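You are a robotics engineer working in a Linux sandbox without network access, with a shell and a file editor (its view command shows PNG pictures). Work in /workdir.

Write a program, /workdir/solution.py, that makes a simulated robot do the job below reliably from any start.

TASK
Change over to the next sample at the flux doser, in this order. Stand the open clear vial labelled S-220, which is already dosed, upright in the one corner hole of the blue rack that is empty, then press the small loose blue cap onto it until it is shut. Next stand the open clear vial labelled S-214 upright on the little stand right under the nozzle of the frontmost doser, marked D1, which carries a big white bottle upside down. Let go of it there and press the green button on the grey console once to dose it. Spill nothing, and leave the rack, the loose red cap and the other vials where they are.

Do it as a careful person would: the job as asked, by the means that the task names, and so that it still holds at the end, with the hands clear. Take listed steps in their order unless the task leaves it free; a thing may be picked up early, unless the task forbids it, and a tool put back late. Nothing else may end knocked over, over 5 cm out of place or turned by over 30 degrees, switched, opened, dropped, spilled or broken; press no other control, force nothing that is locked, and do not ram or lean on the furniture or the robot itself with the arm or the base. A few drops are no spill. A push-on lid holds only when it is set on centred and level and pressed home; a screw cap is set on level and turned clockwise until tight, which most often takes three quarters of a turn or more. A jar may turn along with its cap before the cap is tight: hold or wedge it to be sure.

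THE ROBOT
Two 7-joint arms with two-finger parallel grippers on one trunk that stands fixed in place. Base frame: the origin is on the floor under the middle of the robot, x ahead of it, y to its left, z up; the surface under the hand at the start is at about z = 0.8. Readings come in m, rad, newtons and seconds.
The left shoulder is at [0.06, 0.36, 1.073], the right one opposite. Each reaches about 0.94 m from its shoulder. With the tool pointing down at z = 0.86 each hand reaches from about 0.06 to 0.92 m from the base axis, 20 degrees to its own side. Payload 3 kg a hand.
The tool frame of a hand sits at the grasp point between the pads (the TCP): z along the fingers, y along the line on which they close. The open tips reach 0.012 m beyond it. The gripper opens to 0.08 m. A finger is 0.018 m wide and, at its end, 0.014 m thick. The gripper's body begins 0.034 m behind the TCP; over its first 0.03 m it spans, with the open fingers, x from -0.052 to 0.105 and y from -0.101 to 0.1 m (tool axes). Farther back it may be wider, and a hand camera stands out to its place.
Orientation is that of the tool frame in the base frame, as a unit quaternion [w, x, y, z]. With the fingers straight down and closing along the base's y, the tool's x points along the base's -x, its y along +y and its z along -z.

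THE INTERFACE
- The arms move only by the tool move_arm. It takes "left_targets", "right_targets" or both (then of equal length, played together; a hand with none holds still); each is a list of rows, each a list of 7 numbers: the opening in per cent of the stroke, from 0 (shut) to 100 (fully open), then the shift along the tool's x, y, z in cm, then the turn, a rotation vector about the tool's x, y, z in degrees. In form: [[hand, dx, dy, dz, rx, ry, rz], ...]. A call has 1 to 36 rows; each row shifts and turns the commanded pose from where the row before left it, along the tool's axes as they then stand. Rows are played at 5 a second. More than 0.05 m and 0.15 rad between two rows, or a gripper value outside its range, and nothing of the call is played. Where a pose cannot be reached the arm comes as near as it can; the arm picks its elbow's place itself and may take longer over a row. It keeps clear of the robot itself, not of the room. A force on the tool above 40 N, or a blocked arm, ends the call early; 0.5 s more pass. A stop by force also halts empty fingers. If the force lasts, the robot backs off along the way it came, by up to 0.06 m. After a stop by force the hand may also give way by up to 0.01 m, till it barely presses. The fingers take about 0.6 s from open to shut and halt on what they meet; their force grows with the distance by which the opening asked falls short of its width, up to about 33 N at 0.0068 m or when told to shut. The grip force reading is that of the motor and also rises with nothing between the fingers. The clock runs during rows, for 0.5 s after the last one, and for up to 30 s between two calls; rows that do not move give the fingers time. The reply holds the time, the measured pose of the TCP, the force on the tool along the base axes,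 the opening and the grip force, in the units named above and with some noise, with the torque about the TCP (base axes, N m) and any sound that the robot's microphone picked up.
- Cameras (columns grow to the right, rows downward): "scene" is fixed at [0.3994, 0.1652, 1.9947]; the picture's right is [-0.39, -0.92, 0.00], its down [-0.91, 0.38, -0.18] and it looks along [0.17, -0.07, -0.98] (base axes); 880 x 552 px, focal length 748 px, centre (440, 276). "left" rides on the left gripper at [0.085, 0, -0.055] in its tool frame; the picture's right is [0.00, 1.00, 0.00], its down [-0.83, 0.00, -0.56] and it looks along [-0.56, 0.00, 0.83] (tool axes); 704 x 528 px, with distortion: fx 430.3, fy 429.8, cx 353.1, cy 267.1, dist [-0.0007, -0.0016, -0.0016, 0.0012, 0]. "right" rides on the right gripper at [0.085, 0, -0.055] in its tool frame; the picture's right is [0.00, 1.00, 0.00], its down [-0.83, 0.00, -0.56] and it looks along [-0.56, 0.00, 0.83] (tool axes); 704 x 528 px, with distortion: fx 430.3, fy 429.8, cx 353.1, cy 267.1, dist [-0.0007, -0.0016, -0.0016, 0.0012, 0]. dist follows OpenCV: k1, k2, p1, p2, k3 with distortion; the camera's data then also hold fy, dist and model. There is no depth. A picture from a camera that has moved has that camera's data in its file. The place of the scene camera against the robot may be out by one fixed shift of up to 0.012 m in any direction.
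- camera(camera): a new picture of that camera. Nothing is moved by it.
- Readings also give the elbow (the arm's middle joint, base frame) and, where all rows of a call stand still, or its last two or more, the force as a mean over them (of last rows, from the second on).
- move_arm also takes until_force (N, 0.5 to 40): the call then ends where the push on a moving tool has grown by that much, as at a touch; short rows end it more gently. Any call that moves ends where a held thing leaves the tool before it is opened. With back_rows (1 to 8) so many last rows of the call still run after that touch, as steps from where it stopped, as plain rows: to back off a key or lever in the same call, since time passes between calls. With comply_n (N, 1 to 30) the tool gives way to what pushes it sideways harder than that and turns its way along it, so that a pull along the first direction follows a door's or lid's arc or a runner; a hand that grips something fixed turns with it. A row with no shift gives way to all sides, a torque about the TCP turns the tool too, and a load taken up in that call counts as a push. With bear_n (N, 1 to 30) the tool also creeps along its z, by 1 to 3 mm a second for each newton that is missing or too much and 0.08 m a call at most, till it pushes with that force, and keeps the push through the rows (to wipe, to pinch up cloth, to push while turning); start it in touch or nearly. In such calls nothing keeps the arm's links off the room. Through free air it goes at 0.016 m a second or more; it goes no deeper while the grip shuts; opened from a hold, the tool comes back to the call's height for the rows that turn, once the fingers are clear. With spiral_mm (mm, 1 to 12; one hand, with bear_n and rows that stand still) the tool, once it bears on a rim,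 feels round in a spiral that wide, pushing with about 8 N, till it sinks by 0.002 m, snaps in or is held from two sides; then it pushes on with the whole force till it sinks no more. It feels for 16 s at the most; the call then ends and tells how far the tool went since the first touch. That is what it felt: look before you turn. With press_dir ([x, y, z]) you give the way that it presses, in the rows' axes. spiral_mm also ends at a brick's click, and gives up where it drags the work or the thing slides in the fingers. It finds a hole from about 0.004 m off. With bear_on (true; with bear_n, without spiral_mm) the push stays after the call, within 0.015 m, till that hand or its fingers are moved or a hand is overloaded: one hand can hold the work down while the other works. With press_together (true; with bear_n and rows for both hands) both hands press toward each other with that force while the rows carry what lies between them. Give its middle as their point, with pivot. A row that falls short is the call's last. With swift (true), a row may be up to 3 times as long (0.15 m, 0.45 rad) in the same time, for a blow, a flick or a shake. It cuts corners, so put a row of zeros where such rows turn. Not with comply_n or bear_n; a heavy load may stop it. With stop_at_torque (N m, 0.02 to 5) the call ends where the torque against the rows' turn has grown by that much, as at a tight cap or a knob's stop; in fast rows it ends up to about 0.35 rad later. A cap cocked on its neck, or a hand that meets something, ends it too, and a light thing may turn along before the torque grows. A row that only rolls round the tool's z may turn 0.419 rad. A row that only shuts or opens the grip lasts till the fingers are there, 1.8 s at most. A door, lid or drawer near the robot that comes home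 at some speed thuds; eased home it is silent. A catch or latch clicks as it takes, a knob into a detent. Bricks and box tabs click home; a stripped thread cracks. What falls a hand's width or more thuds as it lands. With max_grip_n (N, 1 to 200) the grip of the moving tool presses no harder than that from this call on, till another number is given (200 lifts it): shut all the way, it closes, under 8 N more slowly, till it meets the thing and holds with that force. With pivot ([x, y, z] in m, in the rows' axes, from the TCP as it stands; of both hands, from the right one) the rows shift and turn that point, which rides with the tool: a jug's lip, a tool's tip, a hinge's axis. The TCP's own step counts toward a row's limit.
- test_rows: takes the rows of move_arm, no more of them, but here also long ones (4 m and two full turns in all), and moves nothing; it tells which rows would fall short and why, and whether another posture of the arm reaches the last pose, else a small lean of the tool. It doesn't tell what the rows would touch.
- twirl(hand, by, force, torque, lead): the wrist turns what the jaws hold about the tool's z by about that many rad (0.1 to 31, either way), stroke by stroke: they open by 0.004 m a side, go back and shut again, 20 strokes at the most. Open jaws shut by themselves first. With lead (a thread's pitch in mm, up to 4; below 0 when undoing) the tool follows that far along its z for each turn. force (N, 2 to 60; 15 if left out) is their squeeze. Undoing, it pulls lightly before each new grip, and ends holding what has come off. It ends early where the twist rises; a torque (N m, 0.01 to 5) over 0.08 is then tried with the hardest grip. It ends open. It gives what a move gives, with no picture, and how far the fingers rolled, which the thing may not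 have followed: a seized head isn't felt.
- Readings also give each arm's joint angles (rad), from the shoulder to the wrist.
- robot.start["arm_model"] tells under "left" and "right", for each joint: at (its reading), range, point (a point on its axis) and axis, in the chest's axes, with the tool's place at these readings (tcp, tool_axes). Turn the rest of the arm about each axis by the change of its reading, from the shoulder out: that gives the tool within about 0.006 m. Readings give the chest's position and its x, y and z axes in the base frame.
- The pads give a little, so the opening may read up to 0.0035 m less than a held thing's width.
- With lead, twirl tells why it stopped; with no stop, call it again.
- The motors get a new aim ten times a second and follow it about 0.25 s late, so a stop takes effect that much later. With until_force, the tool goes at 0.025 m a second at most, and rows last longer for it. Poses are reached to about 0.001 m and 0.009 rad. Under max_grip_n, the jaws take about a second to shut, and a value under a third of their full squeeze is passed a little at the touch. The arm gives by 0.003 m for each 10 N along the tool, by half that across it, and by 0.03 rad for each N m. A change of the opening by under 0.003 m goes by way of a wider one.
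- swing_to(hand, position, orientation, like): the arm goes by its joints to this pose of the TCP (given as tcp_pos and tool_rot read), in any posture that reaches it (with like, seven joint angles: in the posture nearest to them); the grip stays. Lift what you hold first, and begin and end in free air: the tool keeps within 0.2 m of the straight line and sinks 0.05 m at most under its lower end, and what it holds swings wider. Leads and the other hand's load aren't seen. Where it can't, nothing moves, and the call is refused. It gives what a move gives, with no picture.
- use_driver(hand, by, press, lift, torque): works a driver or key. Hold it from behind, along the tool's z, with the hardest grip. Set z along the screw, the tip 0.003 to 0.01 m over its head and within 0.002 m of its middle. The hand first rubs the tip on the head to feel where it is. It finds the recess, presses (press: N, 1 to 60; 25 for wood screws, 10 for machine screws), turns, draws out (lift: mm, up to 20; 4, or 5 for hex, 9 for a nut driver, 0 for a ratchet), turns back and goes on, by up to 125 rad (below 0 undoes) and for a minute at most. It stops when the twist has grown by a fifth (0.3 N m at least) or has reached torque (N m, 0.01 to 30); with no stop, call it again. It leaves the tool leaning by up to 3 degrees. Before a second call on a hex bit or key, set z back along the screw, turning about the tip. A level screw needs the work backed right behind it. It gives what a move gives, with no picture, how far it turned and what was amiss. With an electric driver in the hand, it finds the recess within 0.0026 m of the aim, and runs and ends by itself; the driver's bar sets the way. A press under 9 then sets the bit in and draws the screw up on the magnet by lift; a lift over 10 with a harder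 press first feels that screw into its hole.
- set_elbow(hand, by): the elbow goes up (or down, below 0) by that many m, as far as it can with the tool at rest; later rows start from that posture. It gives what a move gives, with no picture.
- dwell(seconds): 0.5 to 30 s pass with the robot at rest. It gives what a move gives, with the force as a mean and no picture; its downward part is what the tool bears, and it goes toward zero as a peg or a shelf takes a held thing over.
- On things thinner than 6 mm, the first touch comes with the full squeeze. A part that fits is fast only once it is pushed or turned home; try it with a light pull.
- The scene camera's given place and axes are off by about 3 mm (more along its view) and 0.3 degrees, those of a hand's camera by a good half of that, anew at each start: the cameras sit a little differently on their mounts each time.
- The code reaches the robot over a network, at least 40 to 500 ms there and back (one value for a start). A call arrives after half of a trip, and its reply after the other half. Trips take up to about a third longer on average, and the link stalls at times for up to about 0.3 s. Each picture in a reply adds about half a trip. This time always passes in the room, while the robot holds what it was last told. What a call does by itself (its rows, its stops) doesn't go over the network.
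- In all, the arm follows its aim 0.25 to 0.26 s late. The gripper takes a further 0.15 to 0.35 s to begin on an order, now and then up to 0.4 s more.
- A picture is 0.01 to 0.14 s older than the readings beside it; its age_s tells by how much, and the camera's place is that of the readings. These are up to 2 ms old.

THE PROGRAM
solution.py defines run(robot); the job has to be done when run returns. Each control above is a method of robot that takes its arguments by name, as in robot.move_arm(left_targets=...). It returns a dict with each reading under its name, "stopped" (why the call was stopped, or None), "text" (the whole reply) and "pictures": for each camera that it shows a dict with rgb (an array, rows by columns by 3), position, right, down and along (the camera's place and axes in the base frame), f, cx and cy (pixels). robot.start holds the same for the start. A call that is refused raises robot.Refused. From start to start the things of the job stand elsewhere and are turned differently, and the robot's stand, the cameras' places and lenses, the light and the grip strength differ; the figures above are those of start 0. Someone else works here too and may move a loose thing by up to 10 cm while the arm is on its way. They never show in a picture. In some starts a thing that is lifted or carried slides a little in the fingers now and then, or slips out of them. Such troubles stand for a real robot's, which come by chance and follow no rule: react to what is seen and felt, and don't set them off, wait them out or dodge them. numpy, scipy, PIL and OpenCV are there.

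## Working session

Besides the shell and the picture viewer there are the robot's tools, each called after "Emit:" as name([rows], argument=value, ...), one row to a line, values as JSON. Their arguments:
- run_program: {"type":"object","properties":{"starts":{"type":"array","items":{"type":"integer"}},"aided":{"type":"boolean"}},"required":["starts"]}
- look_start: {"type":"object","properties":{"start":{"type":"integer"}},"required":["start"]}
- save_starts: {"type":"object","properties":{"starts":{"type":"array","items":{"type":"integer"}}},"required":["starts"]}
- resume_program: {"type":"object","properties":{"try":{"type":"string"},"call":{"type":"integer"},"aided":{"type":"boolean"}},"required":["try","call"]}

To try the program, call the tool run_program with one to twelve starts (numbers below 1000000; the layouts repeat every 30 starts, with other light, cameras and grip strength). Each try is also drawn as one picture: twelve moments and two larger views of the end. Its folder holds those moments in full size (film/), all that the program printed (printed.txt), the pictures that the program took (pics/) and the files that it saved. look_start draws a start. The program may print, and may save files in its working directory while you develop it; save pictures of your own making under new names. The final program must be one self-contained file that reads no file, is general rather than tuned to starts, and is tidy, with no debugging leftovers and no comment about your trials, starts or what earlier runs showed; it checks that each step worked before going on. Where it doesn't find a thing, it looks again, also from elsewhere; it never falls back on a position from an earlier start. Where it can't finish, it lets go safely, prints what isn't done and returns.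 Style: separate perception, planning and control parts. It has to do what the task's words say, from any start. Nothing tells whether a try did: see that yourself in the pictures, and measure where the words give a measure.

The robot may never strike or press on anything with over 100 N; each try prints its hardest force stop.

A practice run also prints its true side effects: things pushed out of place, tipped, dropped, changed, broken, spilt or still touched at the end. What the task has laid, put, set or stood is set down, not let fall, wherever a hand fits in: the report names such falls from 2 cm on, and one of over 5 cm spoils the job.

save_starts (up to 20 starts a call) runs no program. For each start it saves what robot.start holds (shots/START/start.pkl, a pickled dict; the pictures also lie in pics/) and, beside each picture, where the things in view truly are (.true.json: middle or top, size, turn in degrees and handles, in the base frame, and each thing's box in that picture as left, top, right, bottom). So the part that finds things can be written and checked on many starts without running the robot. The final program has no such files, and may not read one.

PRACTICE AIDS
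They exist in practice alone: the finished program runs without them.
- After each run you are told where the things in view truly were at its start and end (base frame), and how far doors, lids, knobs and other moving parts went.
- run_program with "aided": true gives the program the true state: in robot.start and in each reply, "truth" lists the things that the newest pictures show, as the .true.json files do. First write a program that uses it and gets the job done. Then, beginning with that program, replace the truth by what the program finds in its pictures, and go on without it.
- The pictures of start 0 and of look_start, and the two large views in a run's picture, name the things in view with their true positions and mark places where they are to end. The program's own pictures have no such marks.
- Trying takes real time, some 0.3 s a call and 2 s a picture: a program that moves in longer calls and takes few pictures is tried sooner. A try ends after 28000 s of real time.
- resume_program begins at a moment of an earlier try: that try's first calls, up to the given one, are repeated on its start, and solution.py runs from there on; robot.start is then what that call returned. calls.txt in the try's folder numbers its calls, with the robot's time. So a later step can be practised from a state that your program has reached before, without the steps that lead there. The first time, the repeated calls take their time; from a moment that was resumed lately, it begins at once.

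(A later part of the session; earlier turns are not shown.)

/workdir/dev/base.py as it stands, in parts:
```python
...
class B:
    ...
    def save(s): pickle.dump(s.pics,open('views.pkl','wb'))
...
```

View /workdir/runs/035_start332/film.png

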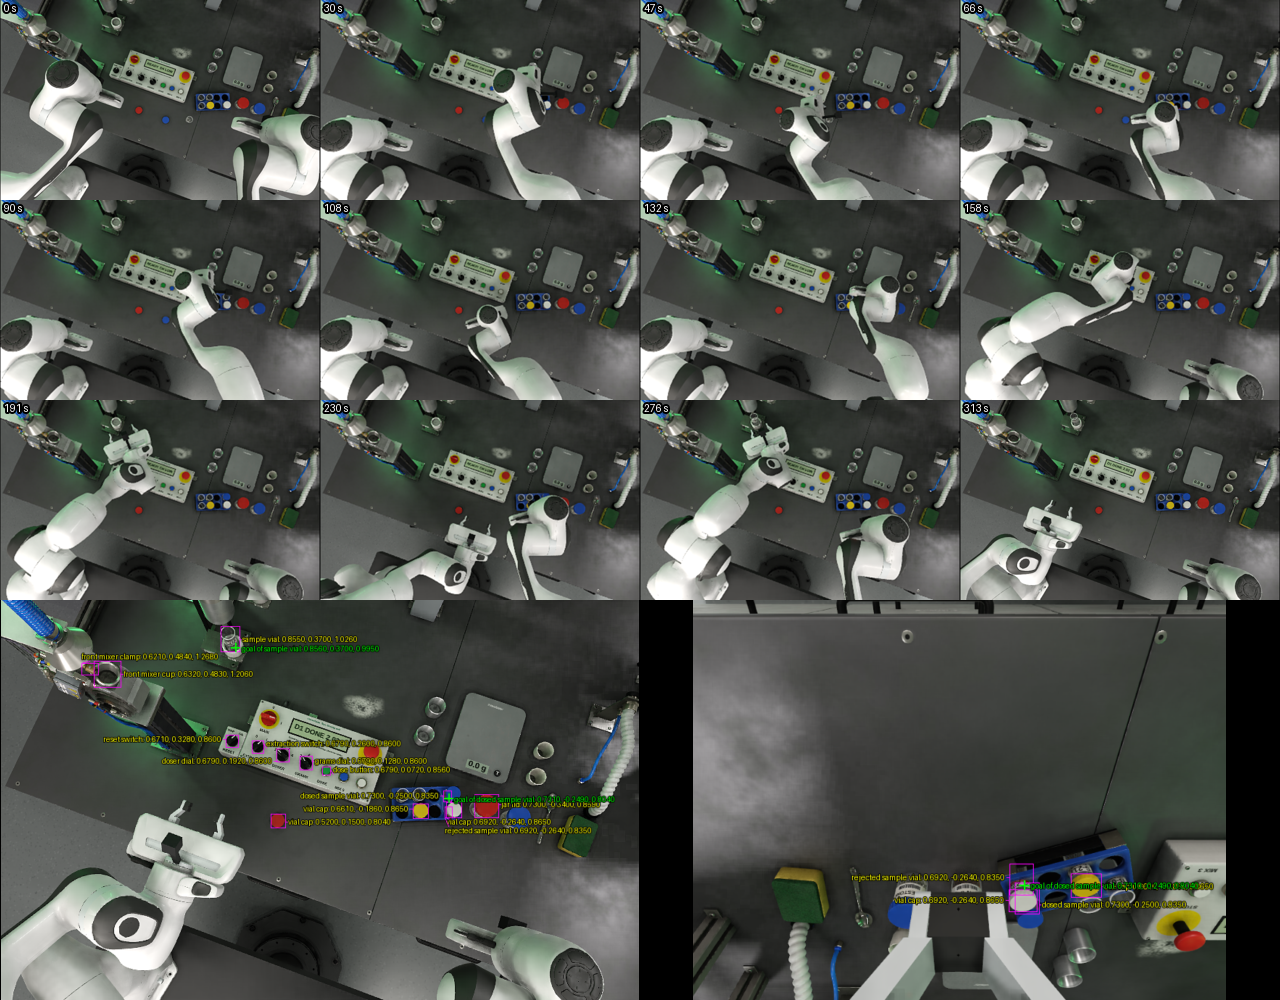

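View /workdir/runs/035_start357/film.png

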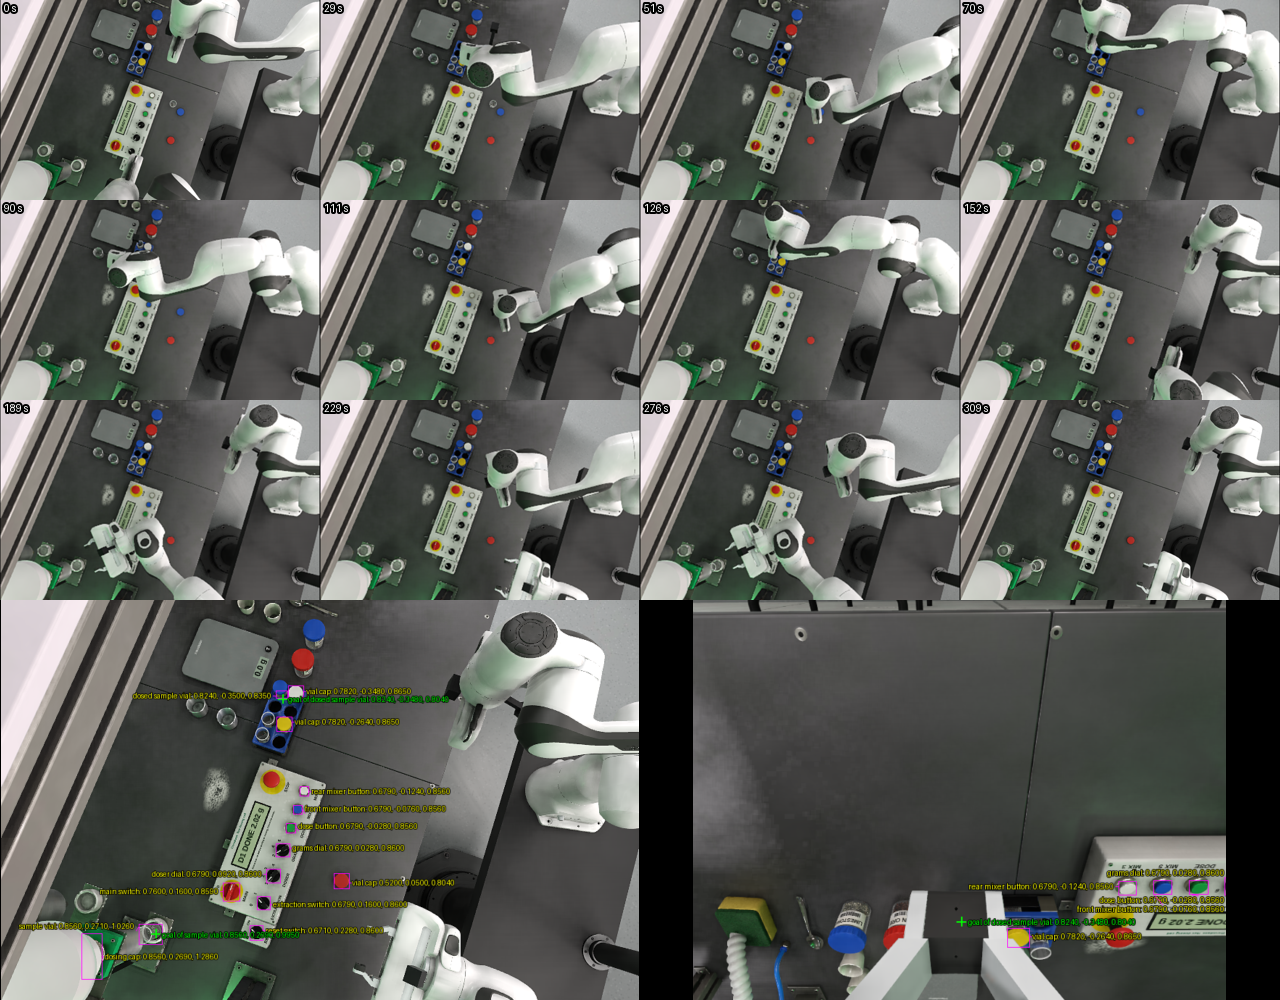

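```bash
cd /workdir && for d in runs/034_* runs/035_*; do cmp -s solution.py $d/solution.py && echo "$d same: $(grep -v '^$' $d/printed.txt | tail -1 | cut -c1-80)" || echo "$d DIFFERENT"; done
python - <<'E'
from PIL import Image, ImageDraw
import glob
ds=sorted(glob.glob('runs/035_*'))
W,H=640,400
M=Image.new('RGB',(W*3,H*4))
for i,d in enumerate(ds):
    im=Image.open(d+'/film.png').convert('RGB').crop((0,600,640,1000))
    ImageDraw.Draw(im).text((5,385),d,fill=(255,255,255))
    M.paste(im,((i%3)*W,(i//3)*H))
M.save('/tmp/ends_035.png')
E
```

```text
runs/034_start301 same: Done.
runs/034_start303 same: Done.
runs/034_start304 same: Done.
runs/034_start307 same: Done.
runs/034_start313 same: Done.
runs/034_start314 same: Done.
runs/034_start315 same: Done.
runs/034_start317 same: Done.
runs/034_start319 same: Done.
runs/034_start320 same: Done.
runs/034_start321 same: Done.
runs/034_start338 same: Done.
runs/035_start330 same: Done.
runs/035_start332 same: Done.
runs/035_start335 same: Done.
runs/035_start339 same: Done.
runs/035_start341 same: Done.
runs/035_start352 same: Done.
runs/035_start354 same: Done.
runs/035_start356 same: Done.
runs/035_start357 same: Done.
runs/035_start358 same: Done.
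```

View /tmp/ends_035.png

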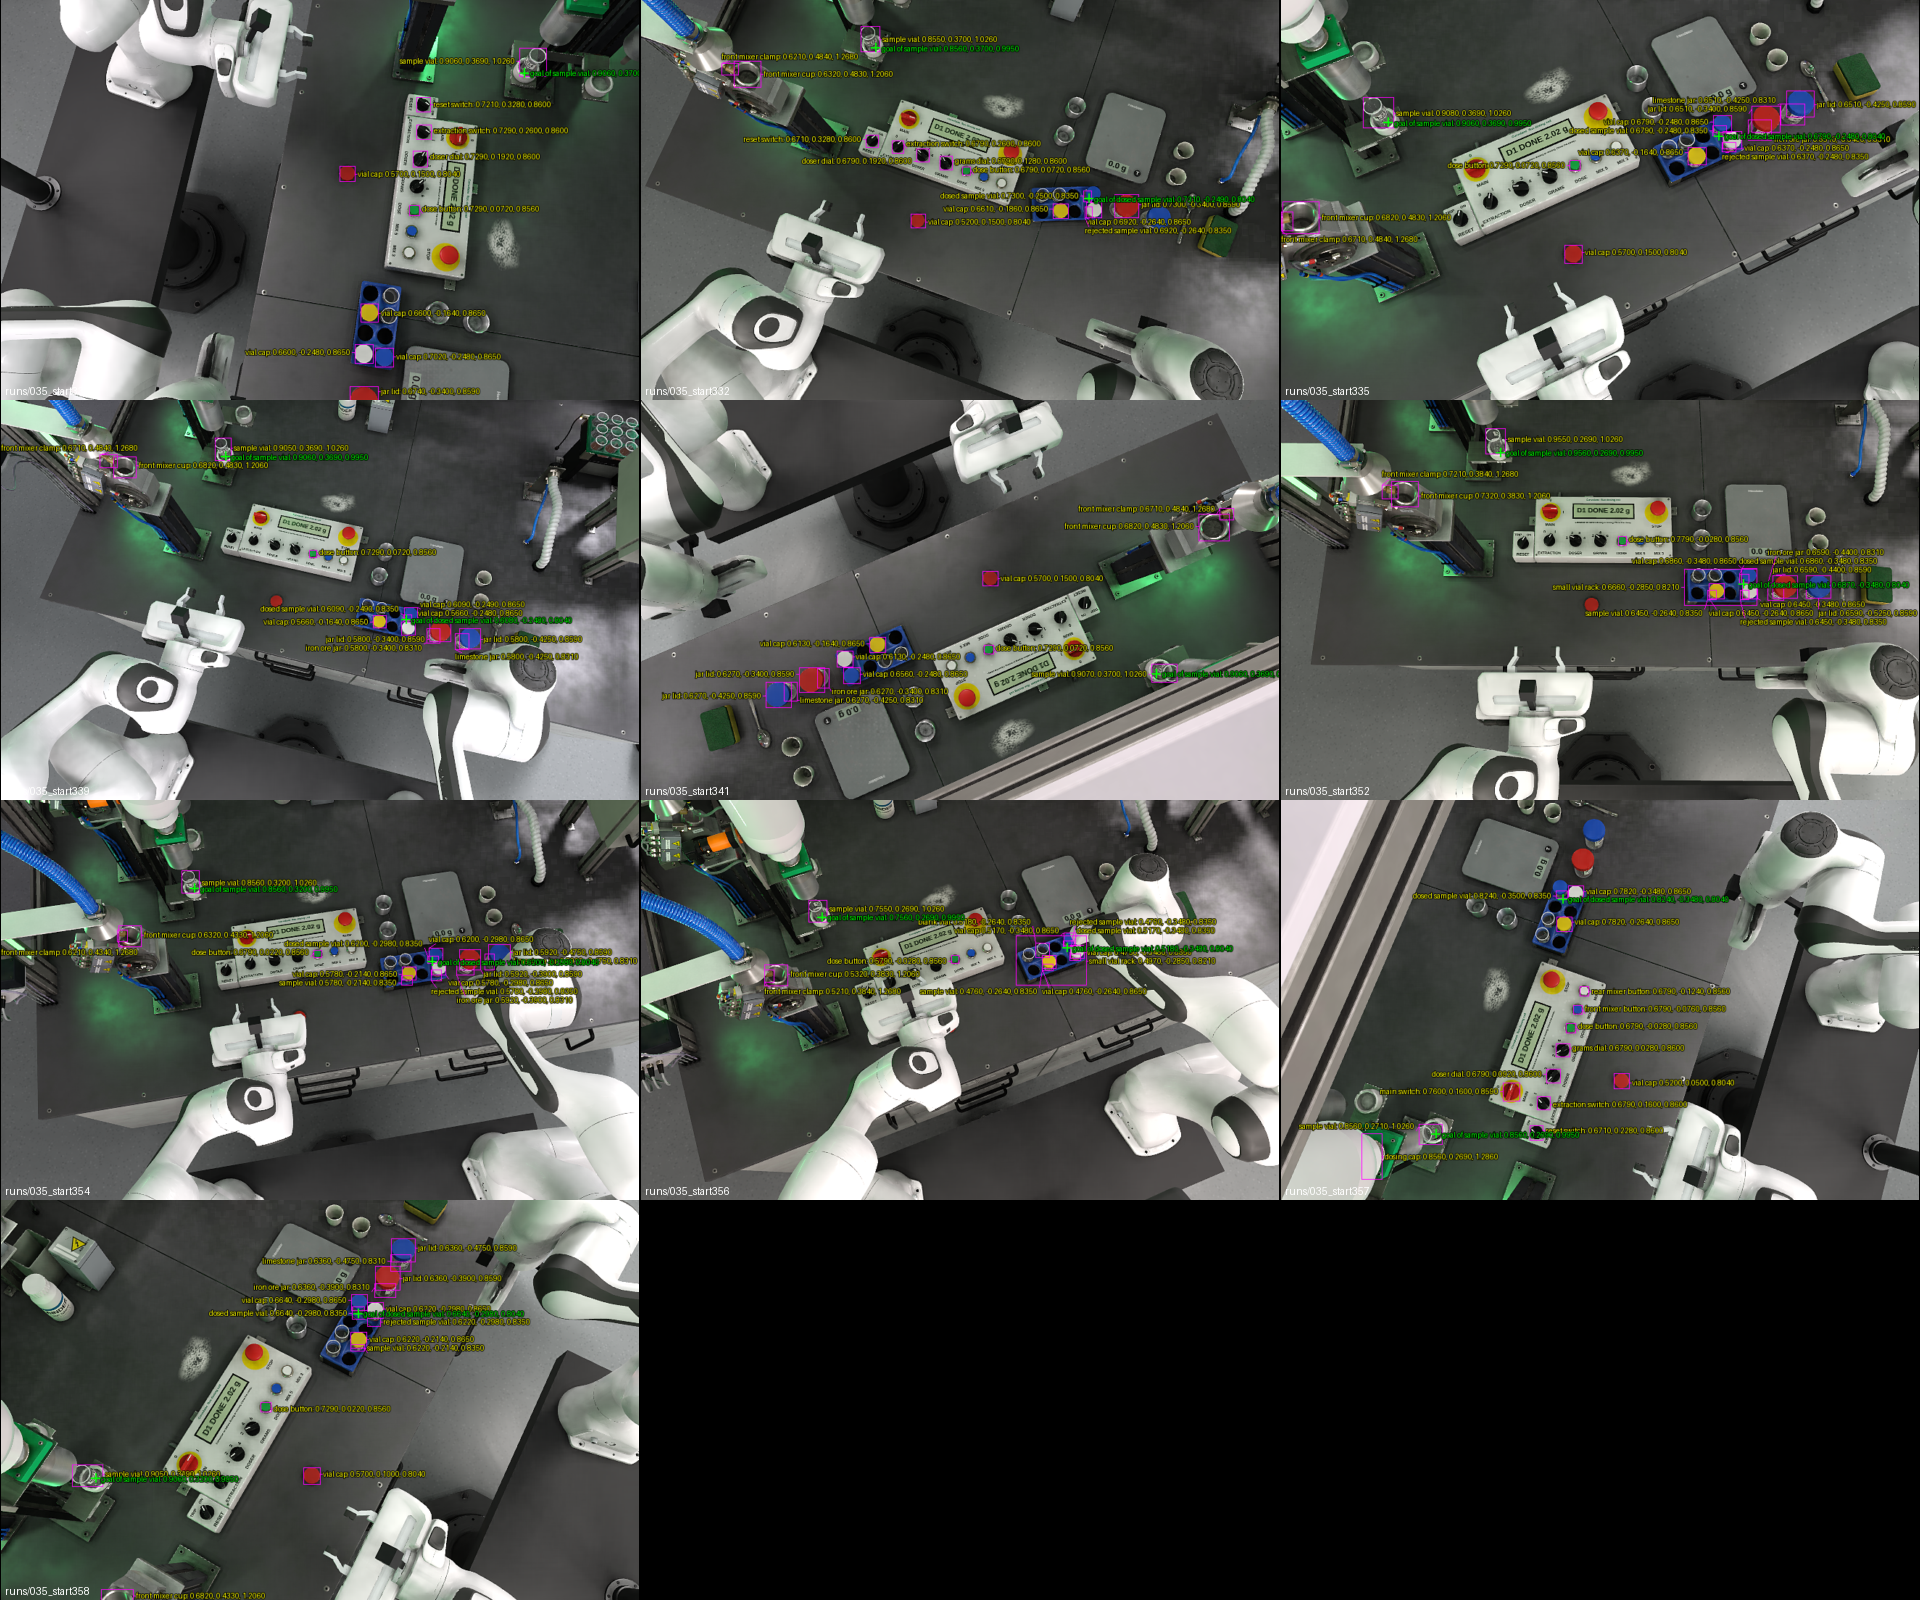

